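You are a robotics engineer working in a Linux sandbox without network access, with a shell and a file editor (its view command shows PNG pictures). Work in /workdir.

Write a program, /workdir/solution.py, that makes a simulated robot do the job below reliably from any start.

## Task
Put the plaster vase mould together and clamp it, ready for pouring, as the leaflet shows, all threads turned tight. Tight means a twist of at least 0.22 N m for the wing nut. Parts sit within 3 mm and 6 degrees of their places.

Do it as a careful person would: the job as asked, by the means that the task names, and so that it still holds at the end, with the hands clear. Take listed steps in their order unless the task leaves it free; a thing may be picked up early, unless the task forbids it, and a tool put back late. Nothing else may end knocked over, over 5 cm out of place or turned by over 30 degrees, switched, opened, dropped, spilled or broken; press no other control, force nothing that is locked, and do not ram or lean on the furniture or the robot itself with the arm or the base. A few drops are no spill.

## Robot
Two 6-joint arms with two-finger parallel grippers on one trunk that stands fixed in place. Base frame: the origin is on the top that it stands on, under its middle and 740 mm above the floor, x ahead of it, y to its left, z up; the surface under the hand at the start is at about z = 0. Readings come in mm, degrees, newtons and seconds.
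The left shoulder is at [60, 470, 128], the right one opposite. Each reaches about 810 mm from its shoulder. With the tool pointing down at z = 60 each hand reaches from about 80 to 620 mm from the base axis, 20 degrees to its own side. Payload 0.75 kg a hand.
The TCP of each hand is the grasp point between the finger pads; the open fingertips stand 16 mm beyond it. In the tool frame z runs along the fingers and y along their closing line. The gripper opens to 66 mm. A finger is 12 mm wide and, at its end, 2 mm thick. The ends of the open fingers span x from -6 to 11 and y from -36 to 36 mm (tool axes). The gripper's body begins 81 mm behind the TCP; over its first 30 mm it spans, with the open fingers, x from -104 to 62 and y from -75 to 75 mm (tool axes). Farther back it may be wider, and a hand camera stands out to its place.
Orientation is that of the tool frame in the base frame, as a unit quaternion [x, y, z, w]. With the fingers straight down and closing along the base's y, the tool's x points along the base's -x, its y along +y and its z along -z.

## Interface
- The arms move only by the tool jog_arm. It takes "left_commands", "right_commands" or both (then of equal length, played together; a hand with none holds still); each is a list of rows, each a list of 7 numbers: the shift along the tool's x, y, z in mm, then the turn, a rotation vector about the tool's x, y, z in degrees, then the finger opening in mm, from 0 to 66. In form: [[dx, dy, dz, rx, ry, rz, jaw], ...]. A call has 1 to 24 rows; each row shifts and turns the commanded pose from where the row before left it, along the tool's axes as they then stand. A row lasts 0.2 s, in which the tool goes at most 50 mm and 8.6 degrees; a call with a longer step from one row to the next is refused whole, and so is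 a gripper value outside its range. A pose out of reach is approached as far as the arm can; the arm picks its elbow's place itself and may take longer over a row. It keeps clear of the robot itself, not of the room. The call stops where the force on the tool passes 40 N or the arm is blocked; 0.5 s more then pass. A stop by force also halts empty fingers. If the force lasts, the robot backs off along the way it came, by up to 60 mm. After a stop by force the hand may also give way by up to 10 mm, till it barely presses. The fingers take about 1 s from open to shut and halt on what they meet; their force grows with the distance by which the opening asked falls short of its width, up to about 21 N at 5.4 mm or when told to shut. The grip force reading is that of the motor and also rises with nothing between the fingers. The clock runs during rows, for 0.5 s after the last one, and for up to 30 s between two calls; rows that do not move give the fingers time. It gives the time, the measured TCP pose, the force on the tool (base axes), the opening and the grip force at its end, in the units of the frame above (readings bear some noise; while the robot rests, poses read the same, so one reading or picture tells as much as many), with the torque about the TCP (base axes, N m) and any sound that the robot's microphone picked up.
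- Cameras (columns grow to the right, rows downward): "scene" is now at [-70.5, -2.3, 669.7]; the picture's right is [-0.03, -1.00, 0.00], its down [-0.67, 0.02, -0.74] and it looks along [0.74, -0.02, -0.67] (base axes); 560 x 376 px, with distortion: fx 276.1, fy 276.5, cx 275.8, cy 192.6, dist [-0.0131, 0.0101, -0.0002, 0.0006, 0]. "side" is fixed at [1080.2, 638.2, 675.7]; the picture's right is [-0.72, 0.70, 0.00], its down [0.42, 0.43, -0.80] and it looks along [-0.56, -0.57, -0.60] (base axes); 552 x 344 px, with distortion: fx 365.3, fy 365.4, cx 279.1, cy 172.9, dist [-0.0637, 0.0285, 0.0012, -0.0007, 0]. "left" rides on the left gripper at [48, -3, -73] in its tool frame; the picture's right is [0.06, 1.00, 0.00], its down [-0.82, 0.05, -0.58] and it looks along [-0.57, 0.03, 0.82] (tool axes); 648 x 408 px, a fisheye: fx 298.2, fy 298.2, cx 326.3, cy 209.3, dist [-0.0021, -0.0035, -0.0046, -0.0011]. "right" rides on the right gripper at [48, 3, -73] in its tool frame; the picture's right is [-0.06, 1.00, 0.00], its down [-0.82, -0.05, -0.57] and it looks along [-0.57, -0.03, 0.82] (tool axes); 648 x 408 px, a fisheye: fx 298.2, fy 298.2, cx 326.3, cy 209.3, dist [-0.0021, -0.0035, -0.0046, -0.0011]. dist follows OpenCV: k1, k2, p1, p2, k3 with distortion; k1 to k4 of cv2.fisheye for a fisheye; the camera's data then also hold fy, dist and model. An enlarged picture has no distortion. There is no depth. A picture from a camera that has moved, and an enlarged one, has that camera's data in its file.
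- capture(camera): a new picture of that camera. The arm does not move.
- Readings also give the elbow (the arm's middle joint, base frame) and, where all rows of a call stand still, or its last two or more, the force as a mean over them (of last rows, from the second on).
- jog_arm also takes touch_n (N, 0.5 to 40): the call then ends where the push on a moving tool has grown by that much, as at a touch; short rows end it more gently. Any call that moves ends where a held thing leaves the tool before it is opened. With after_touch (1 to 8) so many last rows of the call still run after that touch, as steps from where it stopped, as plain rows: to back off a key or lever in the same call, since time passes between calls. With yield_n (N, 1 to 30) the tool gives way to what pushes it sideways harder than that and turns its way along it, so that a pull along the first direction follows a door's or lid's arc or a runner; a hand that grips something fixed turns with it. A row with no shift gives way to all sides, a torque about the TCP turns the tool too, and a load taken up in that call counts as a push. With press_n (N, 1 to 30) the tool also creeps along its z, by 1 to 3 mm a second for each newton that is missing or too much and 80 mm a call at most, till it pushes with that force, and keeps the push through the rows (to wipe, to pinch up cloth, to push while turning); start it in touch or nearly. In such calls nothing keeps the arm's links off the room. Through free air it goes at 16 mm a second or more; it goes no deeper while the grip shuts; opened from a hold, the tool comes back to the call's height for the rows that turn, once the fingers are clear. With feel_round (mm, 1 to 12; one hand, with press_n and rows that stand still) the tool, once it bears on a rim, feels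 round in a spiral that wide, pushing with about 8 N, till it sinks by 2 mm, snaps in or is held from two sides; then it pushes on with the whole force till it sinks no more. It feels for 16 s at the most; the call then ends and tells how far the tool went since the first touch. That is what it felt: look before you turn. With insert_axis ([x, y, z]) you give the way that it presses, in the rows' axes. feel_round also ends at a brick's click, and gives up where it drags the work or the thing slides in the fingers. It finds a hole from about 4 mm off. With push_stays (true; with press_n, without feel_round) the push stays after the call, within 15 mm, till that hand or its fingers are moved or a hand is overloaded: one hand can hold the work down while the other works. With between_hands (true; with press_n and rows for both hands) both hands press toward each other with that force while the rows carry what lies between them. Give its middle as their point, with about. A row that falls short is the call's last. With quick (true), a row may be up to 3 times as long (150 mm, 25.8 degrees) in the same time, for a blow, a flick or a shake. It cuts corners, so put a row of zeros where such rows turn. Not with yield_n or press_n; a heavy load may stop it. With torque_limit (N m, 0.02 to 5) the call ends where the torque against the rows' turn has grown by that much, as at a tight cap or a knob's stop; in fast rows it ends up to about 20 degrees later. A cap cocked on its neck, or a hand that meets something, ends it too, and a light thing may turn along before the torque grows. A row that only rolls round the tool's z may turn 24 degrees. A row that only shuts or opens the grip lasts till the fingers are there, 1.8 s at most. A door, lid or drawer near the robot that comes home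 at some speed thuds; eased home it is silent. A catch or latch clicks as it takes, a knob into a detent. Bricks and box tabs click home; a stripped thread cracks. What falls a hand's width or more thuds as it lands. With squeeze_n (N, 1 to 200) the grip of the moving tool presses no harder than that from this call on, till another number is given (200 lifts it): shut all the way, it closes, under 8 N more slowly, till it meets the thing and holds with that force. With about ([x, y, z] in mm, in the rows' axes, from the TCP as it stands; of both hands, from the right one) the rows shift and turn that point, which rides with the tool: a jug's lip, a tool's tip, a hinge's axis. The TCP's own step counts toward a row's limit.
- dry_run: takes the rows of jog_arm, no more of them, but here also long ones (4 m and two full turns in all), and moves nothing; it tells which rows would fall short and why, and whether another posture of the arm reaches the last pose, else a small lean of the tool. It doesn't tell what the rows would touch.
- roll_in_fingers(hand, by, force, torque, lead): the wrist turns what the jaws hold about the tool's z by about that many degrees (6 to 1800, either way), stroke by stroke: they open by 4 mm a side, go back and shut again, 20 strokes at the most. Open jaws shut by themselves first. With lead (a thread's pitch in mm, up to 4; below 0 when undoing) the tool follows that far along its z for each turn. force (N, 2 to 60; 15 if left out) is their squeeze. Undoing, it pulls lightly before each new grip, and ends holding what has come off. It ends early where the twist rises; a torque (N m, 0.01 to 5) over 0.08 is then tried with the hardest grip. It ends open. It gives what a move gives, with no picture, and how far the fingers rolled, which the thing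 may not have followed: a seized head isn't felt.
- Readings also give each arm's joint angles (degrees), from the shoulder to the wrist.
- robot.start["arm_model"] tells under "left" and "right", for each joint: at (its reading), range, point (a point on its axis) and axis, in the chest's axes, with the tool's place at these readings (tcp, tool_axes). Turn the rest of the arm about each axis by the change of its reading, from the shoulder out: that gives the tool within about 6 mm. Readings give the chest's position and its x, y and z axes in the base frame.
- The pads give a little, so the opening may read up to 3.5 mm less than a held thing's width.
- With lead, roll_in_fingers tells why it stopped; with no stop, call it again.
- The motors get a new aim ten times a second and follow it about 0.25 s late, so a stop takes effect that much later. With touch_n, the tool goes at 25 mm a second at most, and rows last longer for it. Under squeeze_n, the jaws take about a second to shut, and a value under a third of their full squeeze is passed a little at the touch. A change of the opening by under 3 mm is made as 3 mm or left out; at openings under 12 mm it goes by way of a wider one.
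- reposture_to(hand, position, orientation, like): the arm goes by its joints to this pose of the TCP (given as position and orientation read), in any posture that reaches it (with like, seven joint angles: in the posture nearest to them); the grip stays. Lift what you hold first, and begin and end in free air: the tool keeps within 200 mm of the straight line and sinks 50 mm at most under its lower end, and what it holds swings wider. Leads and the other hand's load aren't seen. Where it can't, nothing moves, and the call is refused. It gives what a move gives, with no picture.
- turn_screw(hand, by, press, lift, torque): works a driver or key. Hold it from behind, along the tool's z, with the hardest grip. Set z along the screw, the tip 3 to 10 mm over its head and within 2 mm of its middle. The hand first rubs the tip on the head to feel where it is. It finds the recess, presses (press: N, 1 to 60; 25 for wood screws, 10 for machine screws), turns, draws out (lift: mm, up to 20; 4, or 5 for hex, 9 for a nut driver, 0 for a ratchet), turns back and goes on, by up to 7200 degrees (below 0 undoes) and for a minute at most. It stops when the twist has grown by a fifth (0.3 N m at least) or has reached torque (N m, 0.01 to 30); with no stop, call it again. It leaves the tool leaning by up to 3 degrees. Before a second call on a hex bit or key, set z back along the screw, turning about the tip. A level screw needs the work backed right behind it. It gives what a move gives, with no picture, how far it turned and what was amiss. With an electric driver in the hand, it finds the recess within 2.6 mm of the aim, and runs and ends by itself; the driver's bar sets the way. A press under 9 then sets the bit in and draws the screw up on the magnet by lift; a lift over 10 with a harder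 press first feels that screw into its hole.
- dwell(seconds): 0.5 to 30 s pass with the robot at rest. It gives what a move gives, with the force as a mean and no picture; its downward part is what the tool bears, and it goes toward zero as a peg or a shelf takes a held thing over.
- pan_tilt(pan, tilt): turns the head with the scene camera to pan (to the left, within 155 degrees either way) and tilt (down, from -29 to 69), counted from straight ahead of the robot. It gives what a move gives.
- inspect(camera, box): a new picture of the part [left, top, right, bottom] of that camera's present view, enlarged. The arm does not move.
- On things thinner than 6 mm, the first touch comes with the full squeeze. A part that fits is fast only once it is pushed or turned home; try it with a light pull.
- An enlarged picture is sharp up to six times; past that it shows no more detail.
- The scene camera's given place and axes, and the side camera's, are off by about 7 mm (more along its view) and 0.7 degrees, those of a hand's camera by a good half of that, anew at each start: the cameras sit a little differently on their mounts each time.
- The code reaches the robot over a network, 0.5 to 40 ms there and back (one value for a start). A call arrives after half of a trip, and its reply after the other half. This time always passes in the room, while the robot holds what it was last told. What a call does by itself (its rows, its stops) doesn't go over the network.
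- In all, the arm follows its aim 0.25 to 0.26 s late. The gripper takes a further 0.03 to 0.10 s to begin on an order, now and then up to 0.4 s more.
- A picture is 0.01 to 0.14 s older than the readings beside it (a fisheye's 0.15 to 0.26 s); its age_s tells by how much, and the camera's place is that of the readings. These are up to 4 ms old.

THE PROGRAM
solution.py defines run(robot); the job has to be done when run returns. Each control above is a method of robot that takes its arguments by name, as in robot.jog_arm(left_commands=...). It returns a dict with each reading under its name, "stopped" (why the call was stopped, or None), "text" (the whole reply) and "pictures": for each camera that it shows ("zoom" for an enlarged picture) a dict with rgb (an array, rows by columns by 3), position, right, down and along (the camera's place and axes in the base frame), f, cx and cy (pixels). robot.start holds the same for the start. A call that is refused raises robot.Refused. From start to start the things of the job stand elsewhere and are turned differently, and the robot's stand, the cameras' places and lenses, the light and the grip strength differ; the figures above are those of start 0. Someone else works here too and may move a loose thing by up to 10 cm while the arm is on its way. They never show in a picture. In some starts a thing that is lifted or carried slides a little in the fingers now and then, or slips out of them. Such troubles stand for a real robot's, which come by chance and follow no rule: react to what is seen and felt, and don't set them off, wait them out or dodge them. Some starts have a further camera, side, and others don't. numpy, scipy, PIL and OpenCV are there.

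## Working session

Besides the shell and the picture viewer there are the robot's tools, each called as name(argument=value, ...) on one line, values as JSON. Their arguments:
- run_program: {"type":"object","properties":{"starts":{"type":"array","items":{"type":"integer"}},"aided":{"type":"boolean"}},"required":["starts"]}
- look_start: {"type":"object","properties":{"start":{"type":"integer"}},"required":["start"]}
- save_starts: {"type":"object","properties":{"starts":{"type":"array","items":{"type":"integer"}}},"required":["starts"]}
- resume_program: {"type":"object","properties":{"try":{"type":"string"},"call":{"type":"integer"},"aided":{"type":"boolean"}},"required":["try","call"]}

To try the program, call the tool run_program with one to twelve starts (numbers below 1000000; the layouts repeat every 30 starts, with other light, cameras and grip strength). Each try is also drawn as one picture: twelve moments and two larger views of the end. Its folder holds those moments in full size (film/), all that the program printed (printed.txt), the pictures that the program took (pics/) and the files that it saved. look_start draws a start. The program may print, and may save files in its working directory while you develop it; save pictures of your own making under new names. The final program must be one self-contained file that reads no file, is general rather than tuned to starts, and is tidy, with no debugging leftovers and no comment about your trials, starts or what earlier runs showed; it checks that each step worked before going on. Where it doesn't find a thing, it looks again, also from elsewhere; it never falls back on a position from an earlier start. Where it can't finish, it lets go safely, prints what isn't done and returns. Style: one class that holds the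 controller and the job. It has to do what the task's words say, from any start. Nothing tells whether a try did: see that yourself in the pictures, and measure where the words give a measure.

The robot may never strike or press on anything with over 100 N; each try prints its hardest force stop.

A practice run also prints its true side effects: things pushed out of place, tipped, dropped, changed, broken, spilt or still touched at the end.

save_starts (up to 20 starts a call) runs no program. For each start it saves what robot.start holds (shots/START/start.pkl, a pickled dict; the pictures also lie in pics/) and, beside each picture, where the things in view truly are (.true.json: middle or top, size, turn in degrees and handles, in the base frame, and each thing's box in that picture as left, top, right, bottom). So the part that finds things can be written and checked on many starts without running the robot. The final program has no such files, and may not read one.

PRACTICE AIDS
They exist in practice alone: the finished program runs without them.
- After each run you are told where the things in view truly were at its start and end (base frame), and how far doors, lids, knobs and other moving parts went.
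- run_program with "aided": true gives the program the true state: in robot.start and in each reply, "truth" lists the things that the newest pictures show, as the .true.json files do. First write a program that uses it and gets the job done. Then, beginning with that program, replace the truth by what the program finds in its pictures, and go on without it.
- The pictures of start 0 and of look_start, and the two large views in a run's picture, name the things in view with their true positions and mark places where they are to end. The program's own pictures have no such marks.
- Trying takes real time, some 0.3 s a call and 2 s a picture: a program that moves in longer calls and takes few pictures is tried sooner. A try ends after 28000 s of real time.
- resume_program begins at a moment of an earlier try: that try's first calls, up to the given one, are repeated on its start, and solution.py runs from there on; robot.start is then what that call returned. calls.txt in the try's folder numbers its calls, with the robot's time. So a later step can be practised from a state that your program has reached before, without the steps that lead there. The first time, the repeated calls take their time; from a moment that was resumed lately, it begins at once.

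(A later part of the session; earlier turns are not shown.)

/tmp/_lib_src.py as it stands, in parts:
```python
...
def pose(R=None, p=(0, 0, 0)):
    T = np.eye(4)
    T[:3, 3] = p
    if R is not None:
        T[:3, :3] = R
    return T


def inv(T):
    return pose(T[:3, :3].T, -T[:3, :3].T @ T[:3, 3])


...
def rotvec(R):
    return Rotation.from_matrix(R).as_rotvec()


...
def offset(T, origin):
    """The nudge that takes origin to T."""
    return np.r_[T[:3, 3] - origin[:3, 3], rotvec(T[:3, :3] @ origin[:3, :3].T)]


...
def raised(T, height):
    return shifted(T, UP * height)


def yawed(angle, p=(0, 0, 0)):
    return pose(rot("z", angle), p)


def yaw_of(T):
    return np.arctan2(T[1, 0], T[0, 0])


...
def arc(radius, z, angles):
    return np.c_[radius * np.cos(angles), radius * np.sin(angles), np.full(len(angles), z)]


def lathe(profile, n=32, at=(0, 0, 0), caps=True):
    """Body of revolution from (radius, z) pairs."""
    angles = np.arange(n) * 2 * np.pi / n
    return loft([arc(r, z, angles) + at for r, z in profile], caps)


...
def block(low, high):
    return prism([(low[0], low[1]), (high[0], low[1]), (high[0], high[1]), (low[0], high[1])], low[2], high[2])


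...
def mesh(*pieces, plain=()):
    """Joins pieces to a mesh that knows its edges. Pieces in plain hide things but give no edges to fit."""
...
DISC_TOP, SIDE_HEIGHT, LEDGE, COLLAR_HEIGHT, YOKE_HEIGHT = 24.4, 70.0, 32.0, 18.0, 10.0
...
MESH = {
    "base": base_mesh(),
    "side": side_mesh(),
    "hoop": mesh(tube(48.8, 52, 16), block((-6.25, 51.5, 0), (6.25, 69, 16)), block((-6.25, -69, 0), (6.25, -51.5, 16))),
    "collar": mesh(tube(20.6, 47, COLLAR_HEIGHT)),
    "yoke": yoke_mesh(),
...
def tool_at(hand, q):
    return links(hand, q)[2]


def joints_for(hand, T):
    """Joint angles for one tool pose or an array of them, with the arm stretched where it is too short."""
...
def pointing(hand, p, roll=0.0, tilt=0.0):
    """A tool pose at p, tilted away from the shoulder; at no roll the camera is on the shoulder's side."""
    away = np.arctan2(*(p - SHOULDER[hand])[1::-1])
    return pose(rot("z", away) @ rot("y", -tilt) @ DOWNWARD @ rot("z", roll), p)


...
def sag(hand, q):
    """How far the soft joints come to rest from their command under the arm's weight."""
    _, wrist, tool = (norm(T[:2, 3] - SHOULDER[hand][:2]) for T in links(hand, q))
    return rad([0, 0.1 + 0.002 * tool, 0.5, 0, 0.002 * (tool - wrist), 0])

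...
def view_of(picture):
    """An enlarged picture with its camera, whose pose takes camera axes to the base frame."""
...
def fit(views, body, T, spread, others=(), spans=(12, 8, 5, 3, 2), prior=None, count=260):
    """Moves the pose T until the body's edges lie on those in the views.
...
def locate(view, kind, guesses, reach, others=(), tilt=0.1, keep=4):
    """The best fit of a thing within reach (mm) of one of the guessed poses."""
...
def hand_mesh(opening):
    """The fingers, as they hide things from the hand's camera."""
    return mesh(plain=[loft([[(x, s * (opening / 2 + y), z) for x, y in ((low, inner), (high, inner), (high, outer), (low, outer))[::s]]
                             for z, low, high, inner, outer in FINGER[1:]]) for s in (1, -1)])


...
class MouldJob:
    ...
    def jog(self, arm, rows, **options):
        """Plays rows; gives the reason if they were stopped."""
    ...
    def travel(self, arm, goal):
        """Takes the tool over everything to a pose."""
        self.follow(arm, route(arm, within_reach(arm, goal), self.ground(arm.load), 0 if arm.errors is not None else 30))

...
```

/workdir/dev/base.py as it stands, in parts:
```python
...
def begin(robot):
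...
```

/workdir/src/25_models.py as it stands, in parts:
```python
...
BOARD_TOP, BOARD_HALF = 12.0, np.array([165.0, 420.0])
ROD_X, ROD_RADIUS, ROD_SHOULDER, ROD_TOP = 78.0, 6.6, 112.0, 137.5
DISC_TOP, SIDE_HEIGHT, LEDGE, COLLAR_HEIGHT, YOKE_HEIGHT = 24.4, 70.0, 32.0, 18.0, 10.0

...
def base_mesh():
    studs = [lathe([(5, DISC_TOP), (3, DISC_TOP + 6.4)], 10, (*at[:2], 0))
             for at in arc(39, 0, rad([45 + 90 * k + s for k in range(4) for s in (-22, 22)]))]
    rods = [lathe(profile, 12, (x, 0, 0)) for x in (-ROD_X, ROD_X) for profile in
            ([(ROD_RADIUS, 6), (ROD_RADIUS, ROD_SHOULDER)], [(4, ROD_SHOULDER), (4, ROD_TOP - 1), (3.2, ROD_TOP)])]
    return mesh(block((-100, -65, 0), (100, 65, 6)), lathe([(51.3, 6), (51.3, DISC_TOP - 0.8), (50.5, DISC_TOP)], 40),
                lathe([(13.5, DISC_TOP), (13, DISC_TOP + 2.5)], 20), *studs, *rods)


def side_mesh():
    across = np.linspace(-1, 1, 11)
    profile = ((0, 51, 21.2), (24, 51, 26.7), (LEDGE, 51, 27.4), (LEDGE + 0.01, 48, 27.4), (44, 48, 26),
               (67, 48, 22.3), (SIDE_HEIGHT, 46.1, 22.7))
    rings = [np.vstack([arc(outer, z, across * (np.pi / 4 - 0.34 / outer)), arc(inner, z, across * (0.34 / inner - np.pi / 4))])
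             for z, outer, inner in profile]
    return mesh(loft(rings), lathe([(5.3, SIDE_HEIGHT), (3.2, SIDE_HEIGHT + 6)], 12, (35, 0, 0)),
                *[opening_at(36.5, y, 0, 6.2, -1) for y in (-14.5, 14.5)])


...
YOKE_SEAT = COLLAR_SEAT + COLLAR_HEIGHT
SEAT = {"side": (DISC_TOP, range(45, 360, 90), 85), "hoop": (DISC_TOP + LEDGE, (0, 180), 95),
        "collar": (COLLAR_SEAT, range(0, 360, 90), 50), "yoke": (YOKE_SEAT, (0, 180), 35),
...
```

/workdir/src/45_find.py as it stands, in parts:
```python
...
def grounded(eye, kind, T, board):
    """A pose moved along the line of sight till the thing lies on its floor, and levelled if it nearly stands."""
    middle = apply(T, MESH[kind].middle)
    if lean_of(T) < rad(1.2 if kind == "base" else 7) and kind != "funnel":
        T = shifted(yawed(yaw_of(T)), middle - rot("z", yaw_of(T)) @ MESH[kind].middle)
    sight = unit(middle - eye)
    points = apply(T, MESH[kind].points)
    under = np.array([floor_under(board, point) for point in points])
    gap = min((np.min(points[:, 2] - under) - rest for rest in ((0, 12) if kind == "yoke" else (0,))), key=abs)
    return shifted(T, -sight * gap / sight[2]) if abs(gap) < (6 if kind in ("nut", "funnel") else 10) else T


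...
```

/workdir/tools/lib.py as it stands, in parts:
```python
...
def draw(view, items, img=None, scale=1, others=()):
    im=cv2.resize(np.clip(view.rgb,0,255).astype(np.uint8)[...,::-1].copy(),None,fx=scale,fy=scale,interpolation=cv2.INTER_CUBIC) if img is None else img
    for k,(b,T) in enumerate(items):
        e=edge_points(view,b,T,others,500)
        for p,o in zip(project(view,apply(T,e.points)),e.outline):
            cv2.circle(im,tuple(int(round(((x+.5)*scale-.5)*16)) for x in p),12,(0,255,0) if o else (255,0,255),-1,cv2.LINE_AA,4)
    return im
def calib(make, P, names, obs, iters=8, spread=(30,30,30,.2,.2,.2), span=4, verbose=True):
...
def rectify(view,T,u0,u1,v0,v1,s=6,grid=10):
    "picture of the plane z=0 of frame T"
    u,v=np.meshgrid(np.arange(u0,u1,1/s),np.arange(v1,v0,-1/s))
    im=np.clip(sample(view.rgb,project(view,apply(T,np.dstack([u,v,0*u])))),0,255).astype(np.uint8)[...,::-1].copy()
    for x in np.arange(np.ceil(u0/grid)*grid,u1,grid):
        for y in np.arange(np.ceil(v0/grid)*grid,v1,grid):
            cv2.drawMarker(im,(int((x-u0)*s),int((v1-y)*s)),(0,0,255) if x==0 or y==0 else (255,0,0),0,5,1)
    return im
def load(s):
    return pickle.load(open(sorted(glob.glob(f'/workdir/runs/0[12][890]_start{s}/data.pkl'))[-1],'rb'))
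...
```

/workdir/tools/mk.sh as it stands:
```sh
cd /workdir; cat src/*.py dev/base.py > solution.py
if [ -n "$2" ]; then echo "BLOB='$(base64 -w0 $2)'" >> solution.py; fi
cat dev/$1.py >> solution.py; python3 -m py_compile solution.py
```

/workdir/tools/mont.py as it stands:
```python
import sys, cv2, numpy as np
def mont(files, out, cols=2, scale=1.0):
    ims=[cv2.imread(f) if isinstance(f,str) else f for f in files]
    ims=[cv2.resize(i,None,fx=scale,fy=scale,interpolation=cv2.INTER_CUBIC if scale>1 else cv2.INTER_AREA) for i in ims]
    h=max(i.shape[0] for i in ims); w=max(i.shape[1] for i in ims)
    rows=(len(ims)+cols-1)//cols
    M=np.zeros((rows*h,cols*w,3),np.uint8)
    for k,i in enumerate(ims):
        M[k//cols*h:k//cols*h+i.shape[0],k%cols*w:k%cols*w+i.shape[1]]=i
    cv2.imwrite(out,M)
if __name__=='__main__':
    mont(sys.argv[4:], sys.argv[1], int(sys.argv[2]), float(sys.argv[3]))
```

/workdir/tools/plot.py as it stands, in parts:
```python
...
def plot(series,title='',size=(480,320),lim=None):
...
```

```bash
cd /workdir && cat > dev/g.py <<'E'
import sys; sys.path.insert(0,'/workdir/tools')
from lib import *
ims=[]
for i in (7,9,10):
    D=pickle.load(open(f'runs/022_start7/v{i:03d}.pkl','rb')); v=view_of(D['pic']); v.pose=D['pose']; v.blockers=[(hand_mesh(D['opening']),D['tool'])]
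    T=dict(D['things'])['base']; r=fit([v],MESH['base'],T,(8,8,8,.1,.1,.1),spans=(16,12,8,5,3,2),count=600)
    im=rectify(v,r.pose@pose(None,(0,0,DISC_TOP+6.4)),-52,52,-52,52,4,100)
    for at in arc(39,0,rad([45+90*k+s for k in range(4) for s in (-22,22)])): cv2.circle(im,(int((at[0]+52)*4*16),int((52-at[1])*4*16)),3*4*16,(0,0,255),1,cv2.LINE_AA,4)
    ims.append(im)
mont(ims,'view/a.png',3)
E
python3 dev/g.py
```

```text
(no output)
```

View /workdir/view/a.png

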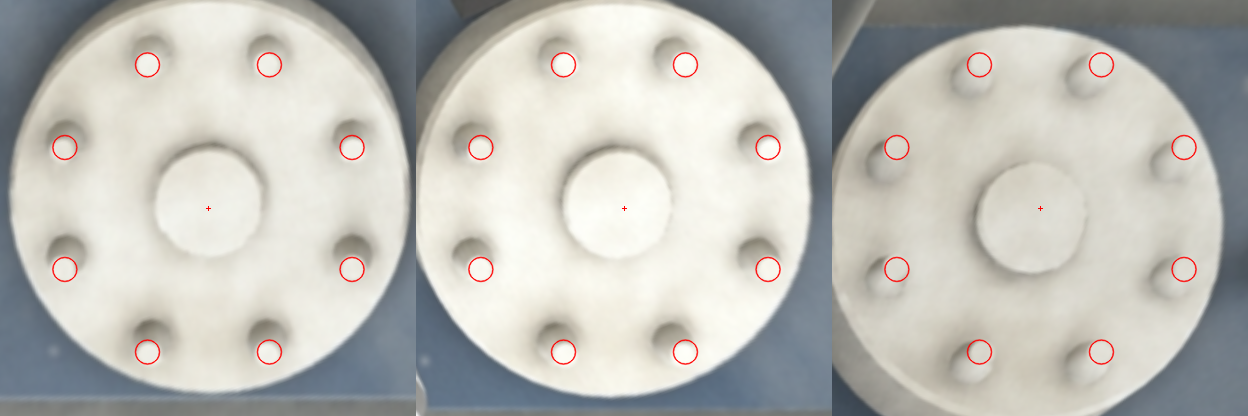

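```bash
cd /workdir && python3 tools/mont.py view/a.png 2 1 runs/005_start0/pics/10[2345]_zoom.png; python3 -c "
import cv2; a=cv2.imread('view/a.png'); print(a.shape)"
```

```text
(694, 1104, 3)
```

View /workdir/view/a.png

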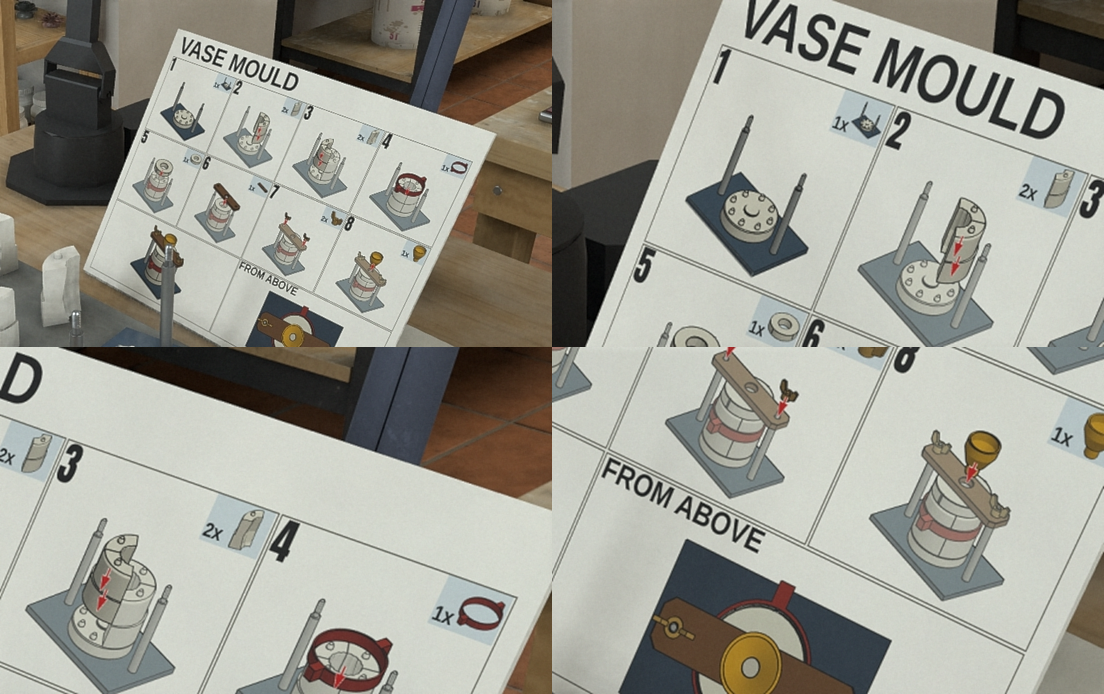

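```bash
cd /workdir && cat > dev/g.py <<'E'
import sys; sys.path.insert(0,'/workdir/tools')
from lib import *
D=pickle.load(open(f'runs/025_start7/v001.pkl','rb')); v=view_of(D['pic']); v.pose=D['pose']; v.blockers=[(hand_mesh(D['opening']),D['tool'])]
B=dict(D['things'])['base']; print(np.degrees(yaw_of(B)))
S=B@yawed(rad(-135),(0,0,DISC_TOP+4.5))
for _ in range(2):
    r=fit([v],MESH['base'],B,(8,8,8,.1,.1,.1),[(MESH['side'],S)],spans=(16,12,8,5,3,2),count=600); B=r.pose
    s=max((fit([v],MESH['side'],S@pose(None,(x,y,0)),(8,8,8,.1,.1,.1),[(MESH['base'],B)],spans=(20,16,12,8,5,3,2),count=600) for x in(-3,0,3) for y in (-3,0,3)),key=lambda f:f.score); S=s.pose
M=pose(None,(35,0,0)); d=offset(inv(B@yawed(rad(-135),(0,0,DISC_TOP))@M)@S@M,np.eye(4))
print(r.score,s.score,d[:3],np.degrees(d[3:]))
im=draw(v,[(MESH['side'],S)],scale=2,others=[(MESH['base'],B)]); im=draw(v,[(MESH['base'],B)],im,2,[(MESH['side'],S)])
raw=cv2.resize(D['pic']['rgb'][...,::-1],None,fx=2,fy=2,interpolation=cv2.INTER_CUBIC)
cv2.imwrite('view/a.png',np.hstack([im[:1100,250:750][::-1,::-1],raw[:1100,250:750][::-1,::-1]])[::1])
E
python3 dev/g.py; python3 tools/mont.py view/a.png 1 0.8 view/a.png
```

```text
74.9876073644276
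0.5047509676003886 0.7815786897729273 [ 0.3  -1.48  1.57] [-1.92 -1.61  0.12]
```

View /workdir/view/a.png

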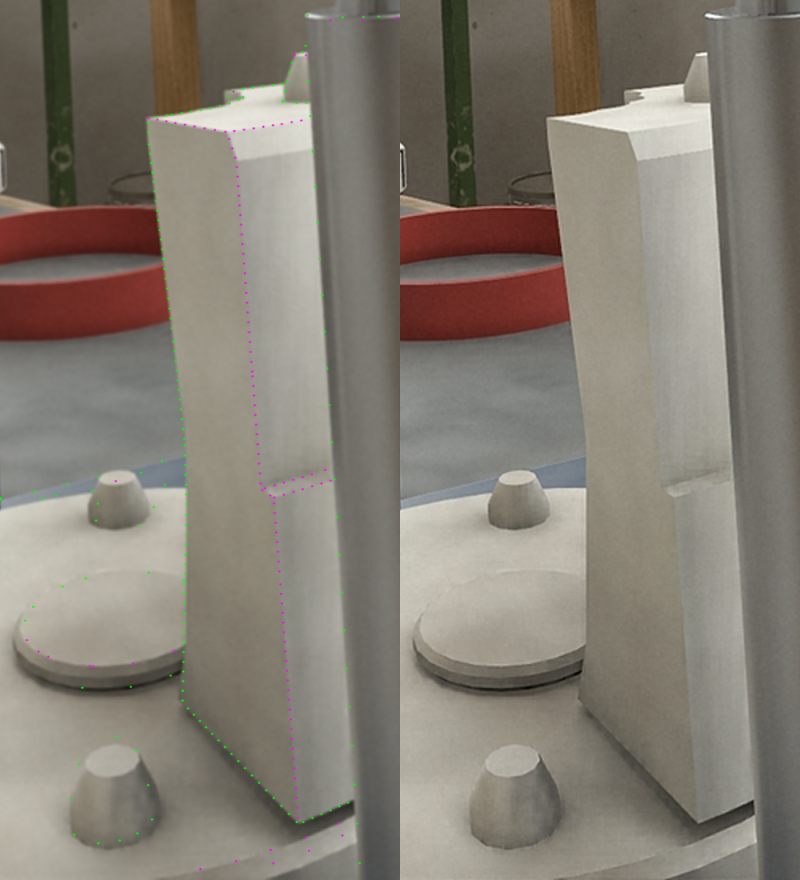

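```bash
cd /workdir && cat > dev/cal_base2.py <<'E'
import sys; sys.path.insert(0,'/workdir/tools')
from lib import *
def make(P):
    t=P['top']
    studs=[lathe([(P['s0'],t),(P['s1'],t+P['h']*.45),(P['s2'],t+P['h'])],12,(*at[:2],0)) for at in arc(P['sr'],0,rad([45+90*k+s*P['sa'] for k in range(4) for s in (-1,1)]))]
    rods=[lathe(p,12,(x,0,0)) for x in (-P['rx'],P['rx']) for p in ([(P['rr'],6),(P['rr'],P['sh'])],[(P['tr'],P['sh']),(P['tr'],136.8),(3.2,138)])]
    return mesh(block((-100,-65,0),(100,65,6)),lathe([(P['R'],6),(P['R'],t-P['c']),(P['R2'],t)],40),lathe([(P['br'],t+1),(P['br'],t+P['bh'])],20),*studs,*rods)
P=dict(top=26,s0=5,s1=4.6,s2=3,h=7.5,sr=39,sa=22,rx=78,rr=6.6,sh=112,tr=4,R=51.3,c=1.5,R2=49.8,br=13.5,bh=3)
obs=[]
for f in [f'runs/022_start7/v{i:03d}.pkl' for i in range(1,11)]+['runs/025_start7/v001.pkl','runs/023_start7/v003.pkl','runs/023_start7/v005.pkl']:
    D=pickle.load(open(f,'rb')); v=view_of(D['pic']); v.pose=D['pose']; v.blockers=[(hand_mesh(D['opening']),D['tool'])]
    B=dict(D['things'])['base']
    if '025' in f: v.blockers.append((MESH['side'],B@yawed(rad(-135),(0,0,29))))
    if '023' in f: v.blockers.append((MESH['side'],max((T for k,T in D['things'] if k=='side'),key=lambda T:T[1,3]) if '5' in f[-6:] else D['tool']@inv(pose(None,(0,0,0)))@np.eye(4)))
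    if '023' in f:
        S=B@yawed(rad(-135),(0,0,42))@pose(None,(12,0,0)); S=fit([v],MESH['side'],S,(8,8,8,.1,.1,.1),spans=(24,16,12,8,5,3)).pose; v.blockers[-1]=(MESH['side'],S)
    r=locate(v,'base',[raised(B,z) for z in (-15,0,15)],45 if '022' in f else 5)
    obs.append([v,r.pose])
for span in (6,4,3): P=calib(make,P,list(P),obs,iters=5,span=span)
m=make(P); v,T=obs[10]; a=draw(v,[(m,T)],scale=2)[:620,380:1296][::-1,::-1]
cv2.imwrite('view/a.png',a)
E
OMP_NUM_THREADS=1 python3 dev/cal_base2.py
```

```text
{'top': 25.4, 's0': 5.35, 's1': 4.53, 's2': 2.99, 'h': 5.8, 'sr': 39.22, 'sa': 23.0, 'rx': 78.36, 'rr': 6.76, 'sh': 113.85, 'tr': 3.88, 'R': 51.09, 'c': 1.14, 'R2': 50.39, 'br': 13.28, 'bh': 2.55} [0.72 0.73 0.74 0.69 0.75 0.76 0.76 0.7  0.69 0.71 0.66 0.61 0.61]
{'top': 25.37, 's0': 5.37, 's1': 4.53, 's2': 2.99, 'h': 5.77, 'sr': 39.18, 'sa': 23.01, 'rx': 78.35, 'rr': 6.79, 'sh': 113.99, 'tr': 3.82, 'R': 51.12, 'c': 1.41, 'R2': 50.1, 'br': 13.27, 'bh': 2.61} [0.76 0.77 0.8  0.71 0.76 0.79 0.82 0.74 0.75 0.75 0.73 0.65 0.66]
{'top': 25.3, 's0': 5.37, 's1': 4.55, 's2': 2.98, 'h': 5.77, 'sr': 39.14, 'sa': 23.0, 'rx': 78.28, 'rr': 6.79, 'sh': 113.83, 'tr': 3.81, 'R': 51.26, 'c': 1.76, 'R2': 49.98, 'br': 13.25, 'bh': 2.68} [0.77 0.77 0.8  0.72 0.77 0.81 0.83 0.77 0.76 0.78 0.75 0.68 0.7 ]
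```

View /workdir/view/a.png

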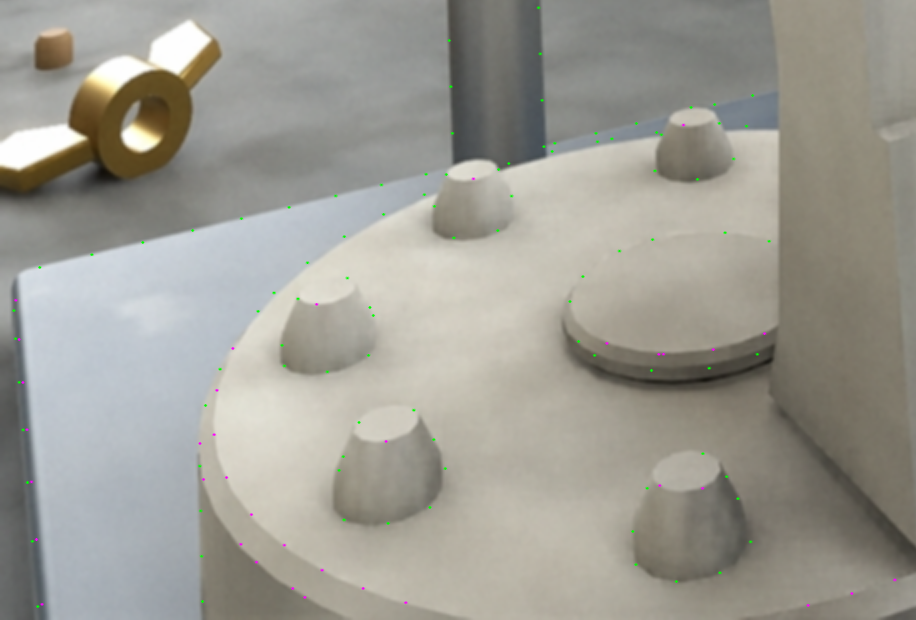

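```bash
cd /workdir && sed -i "s/block((-100,-65,0),(100,65,6))/block((-P['px'],-P['py'],P['p0']),(P['px'],P['py'],P['p1']))/; s/(P\['R'\],6)/(P['R'],P['p1'])/; s/(P\['rr'\],6)/(P['rr'],P['p1'])/; s/^P=dict(/P=dict(px=100,py=65,p0=0,p1=6,/; s/sa=22/sa=23/; s/h=7.5/h=6/; s/sh=112/sh=113.5/; s/P=calib(make,P,list(P)/P=calib(make,P,[n for n in P if n not in('rx','top')]/; s/in (6,4,3)/in (6,4,3,3)/" dev/cal_base2.py && OMP_NUM_THREADS=1 python3 dev/cal_base2.py | tail -1
python3 - <<'E'
p='src/25_models.py'; s=open(p).read()
s=s.replace("78.0, 6.6, 112.0, 137.5","78.0, 6.8, 114.0, 138.0").replace("= 24.4, 70.0","= 26.0, 70.0")
a=s.index("    studs = [lathe"); b=s.index("def side_mesh")
s=s[:a]+'''    studs = [lathe([(5.35, DISC_TOP), (4.55, DISC_TOP + 2.6), (3, DISC_TOP + 5.8)], 10, (*at[:2], 0))
             for at in arc(39, 0, rad([90 * k + s for k in range(4) for s in (-22, 22)]))]
    rods = [lathe(profile, 12, (x, 0, 0)) for x in (-ROD_X, ROD_X) for profile in
            ([(ROD_RADIUS, 6), (ROD_RADIUS, ROD_SHOULDER)], [(3.85, ROD_SHOULDER), (3.85, ROD_TOP - 1.2), (3.2, ROD_TOP)])]
    disc = lathe([(51, 6), (51, DISC_TOP - 1.7), (49.8, DISC_TOP)], 40)
    return mesh(block((-99.7, -64.7, 0), (99.7, 64.7, 6)), disc, lathe([(13.2, DISC_TOP + 1), (13.2, DISC_TOP + 2.6)], 20), *studs, *rods)


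'''+s[b:]
s=s.replace('"side": (DISC_TOP, range(45, 360, 90), 85)','"side": (DISC_TOP, range(0, 360, 90), 85)')
open(p,'w').write(s)
E
sh tools/mk.sh t6 runs/022_start7/cp_cal.pkl
```

```text
{'px': 99.65, 'py': 64.69, 'p0': 2.68, 'p1': 8.59, 's0': 4.51, 's1': 5.3, 's2': 2.94, 'h': 7.12, 'sr': 39.06, 'sa': 23.02, 'rr': 6.78, 'sh': 115.51, 'tr': 3.84, 'R': 50.61, 'c': 3.01, 'R2': 51.11, 'br': 13.24, 'bh': 4.1} [0.77 0.8  0.82 0.73 0.79 0.82 0.84 0.76 0.75 0.79 0.68 0.73 0.75]
```

resume_program(try="022_start7", call=64, aided=true)

```text
start 7: the program crashed; ended at 354 s after 169 calls; force stops 0; side effects: mould side is still touched; mould side is still touched; picture: runs/026_start7/film.png
truly, at the start (base frame, mm): mould base middle [401.0, 14.0, 81.0], turned -105.0 degrees; plaster mould side middle [359.0, -247.0, 50.0], turned -55.0 degrees; plaster mould side middle [479.0, -173.0, 50.0], turned -109.0 degrees; plaster mould side middle [389.0, -329.0, 50.0], turned -71.0 degrees; plaster mould side middle [479.0, -323.0, 50.0], turned -36.0 degrees; mould hoop middle [555.0, 256.0, 20.0], turned -93.0 degrees; plaster mould collar middle [596.0, 449.0, 21.0], turned -44.0 degrees; wooden yoke middle [327.0, 328.0, 29.0], turned 91.0 degrees; slip funnel middle [410.0, 404.0, 41.0], turned 91.0 degrees; wing nut middle [637.0, 42.0, 8.0], turned 132.0 degrees; wing nut middle [399.0, 182.0, 21.0], turned -173.0 degrees; vase mould leaflet middle [161.0, 85.0, 133.0], turned 92.0 degrees; mould ware board middle [458.0, 60.0, 16.0], turned 91.0 degrees
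truly, at the end (base frame, mm): mould base middle [401.0, 14.0, 81.0], turned -105.0 degrees; plaster mould side middle [393.0, -20.0, 79.0], turned -105.0 degrees; plaster mould side middle [433.0, 5.0, 78.0], turned -15.0 degrees; plaster mould side middle [412.0, 51.0, 90.0], turned 76.0 degrees; plaster mould side middle [368.0, 20.0, 80.0], turned 163.0 degrees; mould hoop middle [555.0, 256.0, 20.0], turned -93.0 degrees; plaster mould collar middle [596.0, 449.0, 21.0], turned -44.0 degrees; wooden yoke middle [327.0, 327.0, 29.0], turned 91.0 degrees; slip funnel middle [410.0, 404.0, 41.0], turned 91.0 degrees; wing nut middle [637.0, 42.0, 8.0], turned 131.0 degrees; wing nut middle [396.0, 182.0, 20.0], turned -173.0 degrees; mould ware board middle [458.0, 60.0, 16.0], turned 91.0 degrees; vase mould leaflet middle [161.0, 85.0, 133.0], turned 92.0 degrees
t 
   v22 side score 0.82 share 0.68 moved [-0. -0.  0.  0.  0.  0.]
   settle 2 calls, left [-1.2  0.1  0.8]
[297] let_go right 
   v23 side score 0.75 share 0.76 moved [-0.9  1.7 -0.5 -0.1  0.3  0.1]
[304] grasp right  
   settle 2 calls, left [-0.3 -1.3  0.2]
   settle 2 calls, left [ 0.9 -0.1 -0.6]
   closed 24.8 32.0
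   v24 side score 0.82 share 0.67 moved [-0.5 -0.6  1.8 -0.3  1.   0.2]
   plan side right cost 5.9 n1 lean 30/30 w25 at [28.9 19.3 70.1] to [415.1  11.2  38. ] 0.0s
[313] seat right 
   v25 side score 0.86 share 0.54 moved [-0.1 -0.1  0.1 -0.1  0.   0.1]
   v25 mould score 0.55 share 0.37 moved [-0.6  0.   0.4 -0.2  0.1 -0.1]
   settle 5 calls, left [ 1.6 -0.8  0. ]
   v26 side score 0.81 share 0.36 moved [-1.  -0.6  0.4 -0.5  0.8 -0.1]
   v26 mould score 0.60 share 0.36 moved [-0.8  0.3  1.3 -0.2  0.1 -0.2]
   misfit 2.66 [ 0.7 -3.4  5.3  0.3 -0.5 -0.2]
   v27 side score 0.88 share 0.53 moved [ 0.2  0.  -0.  -0.  -0.   0.1]
   v27 mould score 0.55 share 0.32 moved [-0.4  0.3  1.1 -0.2  0.1 -0. ]
   settle 5 calls, left [-1.8  2.1  2.2]
   v28 side score 0.87 share 0.49 moved [-0.1 -0.  -0.   0.   0.1  0. ]
   v28 mould score 0.64 share 0.32 moved [-1.1 -1.2  0.8 -0.  -0.1 -0.1]
   misfit 4.32 [ 8.2 -2.   8.6 -0.6 -1.1  0.8]
   v29 side score 0.86 share 0.51 moved [-0.1 -0.1  0.1 -0.   0.   0. ]
   v29 mould score 0.63 share 0.34 moved [-0.6 -0.1  1.1 -0.1  0.2 -0.1]
   settle 5 calls, left [0.7 2.8 2.5]
   v30 side score 0.87 share 0.50 moved [-0.1 -0.1  0.  -0.   0.  -0. ]
   v30 mould score 0.34 share 0.35 moved [-0.4 -1.1  0.9 -0.   0.1  0. ]
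Traceback (most recent call last):
  File "solution.py", line 1601, in run
    job.fit_part(job.ORDER[k]); checkpoint(job,k)
    ~~~~~~~~~~~~^^^^^^^^^^^^^^
  File "solution.py", line 1511, in fit_part
    return self.seat(arm, move.target)
           ~~~~~~~~~^^^^^^^^^^^^^^^^^^
  File "solution.py", line 1532, in new
    return old(self,*a,**k)
  File "solution.py", line 1480, in seat
    base = self.check_over_mould(arm)
  File "solution.py", line 1404, in check_over_mould
    return self.find_mould(view)
           ~~~~~~~~~~~~~~~^^^^^^
  File "solution.py", line 1396, in find_mould
    raise Trouble("the mould isn't where it was")
<run_path>.Trouble: the mould isn't where it was
```

```bash
cd /workdir && sed -i "s/p0=0,p1=6,/p0=2,p1=8,/; s/top=26/top=28/; s/sh=113.5/sh=115.3/; s/not in('rx','top')/not in('rx',)/; s/h=6,/h=5.8,/" dev/cal_base2.py && OMP_NUM_THREADS=1 python3 dev/cal_base2.py | tail -1; grep -v "score\|^   closed" runs/026_start7/printed.txt | head -60 | cut -c1-130
```

```text
{'px': 99.81, 'py': 64.76, 'p0': 2.97, 'p1': 8.65, 'top': 27.77, 's0': 5.35, 's1': 4.47, 's2': 2.96, 'h': 5.52, 'sr': 39.02, 'sa': 23.01, 'rr': 6.77, 'sh': 115.52, 'tr': 3.85, 'R': 51.03, 'c': 1.82, 'R2': 49.74, 'br': 13.27, 'bh': 2.43} [0.79 0.77 0.82 0.73 0.79 0.83 0.85 0.66 0.77 0.79 0.67 0.75 0.75]
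[139] grasp right  
   settle 1 calls, left [ 0.4 -0.2 -0.6]
   settle 2 calls, left [-0.2 -0.5  0.7]
   plan side right cost 0.9 n1 lean 16/15 w26 at [34.4 -1.1 71.9] to [415.1  11.2  38. ] 0.0s
[148] seat right 
   settle 5 calls, left [2.4 0.6 0.8]
   misfit 0.13 [-0.   0.2 -0.2  0.2  0.4 -0.2]
[171] let_go right 
   misfit 0.23 [-0.3  0.5 -0.4  0.2 -0.1 -0.2]
CHECKPOINT 0 call 93
[182] grasp right  
   settle 2 calls, left [-0.8  0.2 -1. ]
   settle 1 calls, left [0.  0.1 0.3]
   plan side right cost 5.1 n1 lean 14/15 w25 at [29.3 18.2 71.6] to [415.1  11.2  38. ] 0.0s
[191] seat right 
   settle 5 calls, left [-0.4 -1.3 -1.6]
   misfit 1.04 [-0.   1.   2.1 -0.9 -0.4  0.9]
   settle 3 calls, left [-0.3 -0.6 -0.3]
   misfit 2.22 [-0.7  1.4  4.4  0.2  0.6 -0. ]
   settle 5 calls, left [ 0.   1.1 -0.2]
   misfit 0.92 [-0.7  0.7  1.8 -0.7 -0.2  0.4]
[230] let_go right 
   misfit 0.22 [ 0.5  0.2  0.2 -0.1 -0.2 -0.2]
CHECKPOINT 1 call 140
[241] grasp right  
   settle 2 calls, left [ 0.   0.1 -0.8]
   settle 1 calls, left [-0.3 -0.8  0.7]
   plan side right cost 3.6 n1 lean 15/16 w25 at [ 29.7 -17.5  70.5] to [415.1  11.2  38. ] 0.0s
[249] seat right 
   settle 5 calls, left [-3.1  4.9  0.9]
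   misfit 0.33 [ 0.5  0.6  0.3 -0.3 -0.2  0.2]
[265] let_go right 
   misfit 0.10 [ 0.1  0.2 -0.1 -0.2 -0.1  0.5]
CHECKPOINT 2 call 167
[278] grasp right  
   settle 2 calls, left [0.2 0.3 0.4]
   settle 2 calls, left [-0.5 -0.5 -0.3]
   plan side right cost 11.4 n2 lean 30/31 w25 at [29.2 19.  71. ] to [ 305.9 -305.    12. ] 0.3s
[287] set_down right 
   settle 2 calls, left [-1.2  0.1  0.8]
[297] let_go right 
[304] grasp right  
   settle 2 calls, left [-0.3 -1.3  0.2]
   settle 2 calls, left [ 0.9 -0.1 -0.6]
   plan side right cost 5.9 n1 lean 30/30 w25 at [28.9 19.3 70.1] to [415.1  11.2  38. ] 0.0s
[313] seat right 
   settle 5 calls, left [ 1.6 -0.8  0. ]
   misfit 2.66 [ 0.7 -3.4  5.3  0.3 -0.5 -0.2]
   settle 5 calls, left [-1.8  2.1  2.2]
   misfit 4.32 [ 8.2 -2.   8.6 -0.6 -1.1  0.8]
   settle 5 calls, left [0.7 2.8 2.5]
Traceback (most recent call last):
  File "solution.py", line 1601, in run
    job.fit_part(job.ORDER[k]); checkpoint(job,k)
    ~~~~~~~~~~~~^^^^^^^^^^^^^^
  File "solution.py", line 1511, in fit_part
```

```bash
cd /workdir && python3 - <<'E'
p='src/25_models.py'; s=open(p).read()
s=s.replace("78.0, 6.8, 114.0, 138.0","78.0, 6.8, 115.8, 138.2").replace("= 26.0, 70.0","= 28.2, 70.0").replace("DISC_TOP + 5.8","DISC_TOP + 5.6")
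s=s.replace("(ROD_RADIUS, 6)","(ROD_RADIUS, 8.7)").replace("(51, 6)","(51, 8.7)").replace("block((-99.7, -64.7, 0), (99.7, 64.7, 6))","block((-99.8, -64.8, 2.9), (99.8, 64.8, 8.7))")
open(p,'w').write(s)
p='src/45_find.py'; s=open(p).read()
s=s.replace('''for rest in ((0, 12) if kind == "yoke" else (0,))), key=abs)''','''for rest in {"yoke": (0, 12), "base": (2.9,)}.get(kind, (0,))), key=abs)''')
open(p,'w').write(s)
E
cat > dev/t8.py <<'E'
def run(robot):
    job=begin(robot); arm=job.arms[1]; arm.jaw=40.
    job.travel(arm,pointing('right',np.array([400,-60,200.]),0.3,rad(15)))
    log=[]; c0=joints_for('right',arm.aim); band=job.DEAD_BAND
    def go(cs,tag):
        rows=[]
        for c in cs:
            aim=tool_at('right',c); d=inv(arm.aim)@aim; arm.aim=aim
            rows.append([*d[:3,3].tolist(),*np.degrees(rotvec(d[:3,:3])).tolist(),40])
        job.jog(arm,rows); r=job.reply; log.append((tag,cs[-1],arm.q.copy(),r['right_position'],r['right_elbow'],r['right_joint angles']))
    for k in [*np.arange(0,2.4,.1),*np.arange(2.4,-2.4,-.1),*np.arange(-2.4,2.4,.1)]: go([c0+k*band],'ramp')
    rnd=np.random.default_rng(0)
    for n in range(24):
        c=c0+rad(rnd.uniform(-.3,.3,6))
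        go([c+s*a*band for a,s in zip(np.linspace(1.6,.3,16),[1,-1]*8)]+[c],'dither1')
    for n in range(24):
        c=c0+rad(rnd.uniform(-.3,.3,6))
        go([c+s*a*band for a,s in zip(np.linspace(1.4,.4,11),[1,-1]*8) for _ in (0,1)]+[c],'dither2')
    for n in range(24):
        c=c0+rad(rnd.uniform(-.3,.3,6))
        go([c-2.5*band]*2+[c-2.5*band+band*k for k in np.linspace(0,3.5,8)]+[c+band],'approach')
    pickle.dump(log,open('log.pkl','wb'))
E
sh tools/mk.sh t8 runs/022_start7/cp_cal.pkl; cat tools/plot.py
```

```text
import cv2, numpy as np
COL=[(200,0,0),(0,0,220),(0,150,0),(0,140,220),(180,0,180),(90,90,90)]
def plot(series,title='',size=(480,320),lim=None):
    im=np.full((size[1],size[0],3),255,np.uint8)
    X=np.concatenate([np.asarray(s[0],float) for s in series]); Y=np.concatenate([np.asarray(s[1],float) for s in series])
    x0,x1,y0,y1=lim or (X.min(),X.max(),Y.min(),Y.max())
    f=lambda x,y:(int(30+(x-x0)/(x1-x0+1e-9)*(size[0]-40)),int(size[1]-20-(y-y0)/(y1-y0+1e-9)*(size[1]-40)))
    cv2.line(im,f(x0,0),f(x1,0),(200,200,200)); cv2.line(im,f(0,y0),f(0,y1),(200,200,200))
    for k,(x,y) in enumerate(series):
        P=[f(a,b) for a,b in zip(x,y)]
        for a,b in zip(P,P[1:]): cv2.line(im,a,b,COL[k%6],1,cv2.LINE_AA)
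        for a in P: cv2.circle(im,a,2,COL[k%6],-1)
    cv2.putText(im,f'{title} x {x0:.2f}..{x1:.2f} y {y0:.2f}..{y1:.2f}',(5,14),0,.45,(0,0,0),1,cv2.LINE_AA)
    return im
```

resume_program(try="022_start7", call=64)

```text
start 7: the program ran to its end; ended at 507 s after 194 calls; force stops 0; side effects: none; picture: runs/027_start7/film.png
truly, at the start (base frame, mm): mould base middle [401.0, 14.0, 81.0], turned -105.0 degrees; plaster mould side middle [359.0, -247.0, 50.0], turned -55.0 degrees; plaster mould side middle [479.0, -173.0, 50.0], turned -109.0 degrees; plaster mould side middle [389.0, -329.0, 50.0], turned -71.0 degrees; plaster mould side middle [479.0, -323.0, 50.0], turned -36.0 degrees; mould hoop middle [555.0, 256.0, 20.0], turned -93.0 degrees; plaster mould collar middle [596.0, 449.0, 21.0], turned -44.0 degrees; wooden yoke middle [327.0, 328.0, 29.0], turned 91.0 degrees; slip funnel middle [410.0, 404.0, 41.0], turned 91.0 degrees; wing nut middle [637.0, 42.0, 8.0], turned 132.0 degrees; wing nut middle [399.0, 182.0, 21.0], turned -173.0 degrees; vase mould leaflet middle [161.0, 85.0, 133.0], turned 92.0 degrees; mould ware board middle [458.0, 60.0, 16.0], turned 91.0 degrees
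truly, at the end (base frame, mm): mould base middle [401.0, 14.0, 81.0], turned -105.0 degrees; plaster mould side middle [359.0, -247.0, 50.0], turned -55.0 degrees; plaster mould side middle [479.0, -173.0, 50.0], turned -109.0 degrees; plaster mould side middle [389.0, -329.0, 50.0], turned -71.0 degrees; plaster mould side middle [479.0, -323.0, 50.0], turned -36.0 degrees; mould hoop middle [555.0, 256.0, 20.0], turned -93.0 degrees; plaster mould collar middle [596.0, 449.0, 21.0], turned -44.0 degrees; wooden yoke middle [327.0, 328.0, 29.0], turned 91.0 degrees; slip funnel middle [410.0, 404.0, 41.0], turned 91.0 degrees; wing nut middle [637.0, 42.0, 8.0], turned 132.0 degrees; wing nut middle [399.0, 182.0, 21.0], turned -173.0 degrees; mould ware board middle [458.0, 60.0, 16.0], turned 91.0 degrees; vase mould leaflet middle [161.0, 85.0, 133.0], turned 92.0 degrees
```

```bash
cd /workdir && cat > dev/g.py <<'E'
import sys; sys.path.insert(0,'/workdir/tools')
from lib import *
from plot import plot
L=pickle.load(open('runs/027_start7/log.pkl','rb'))
R=[l for l in L if l[0]=='ramp']; C=np.degrees([l[1] for l in R]); Q=np.degrees([l[2] for l in R])
mont([plot([(C[:,j]-C[0,j],Q[:,j]-C[0,j])],f'j{j}',(370,260)) for j in range(6)],'view/a.png',3)
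for tag in ('dither1','dither2','approach'):
    R=[l for l in L if l[0]==tag]; E=np.degrees([l[2]-l[1] for l in R]); P=np.array([np.array(l[3])-tool_at('right',l[1])[:3,3] for l in R])
    print(tag,'mean',E.mean(0),'sd',E.std(0),'mm',P.std(0))
print(np.degrees(sag('right',L[0][1])))
E
python3 dev/g.py
```

```text
dither1 mean [ 0.    1.11  0.3  -0.07  0.6   0.01] sd [0.13 0.12 0.2  0.09 0.26 0.1 ] mm [0.87 1.37 1.34]
dither2 mean [ 0.12  1.02  0.03 -0.05  1.15  0.15] sd [0.09 0.23 0.32 0.09 0.2  0.13] mm [0.78 0.93 1.66]
approach mean [-0.17  0.38 -0.87 -0.16  1.44 -0.15] sd [0.07 0.15 0.27 0.06 0.23 0.17] mm [0.66 0.62 1.07]
[0.   1.16 0.5  0.   0.1  0.  ]
```

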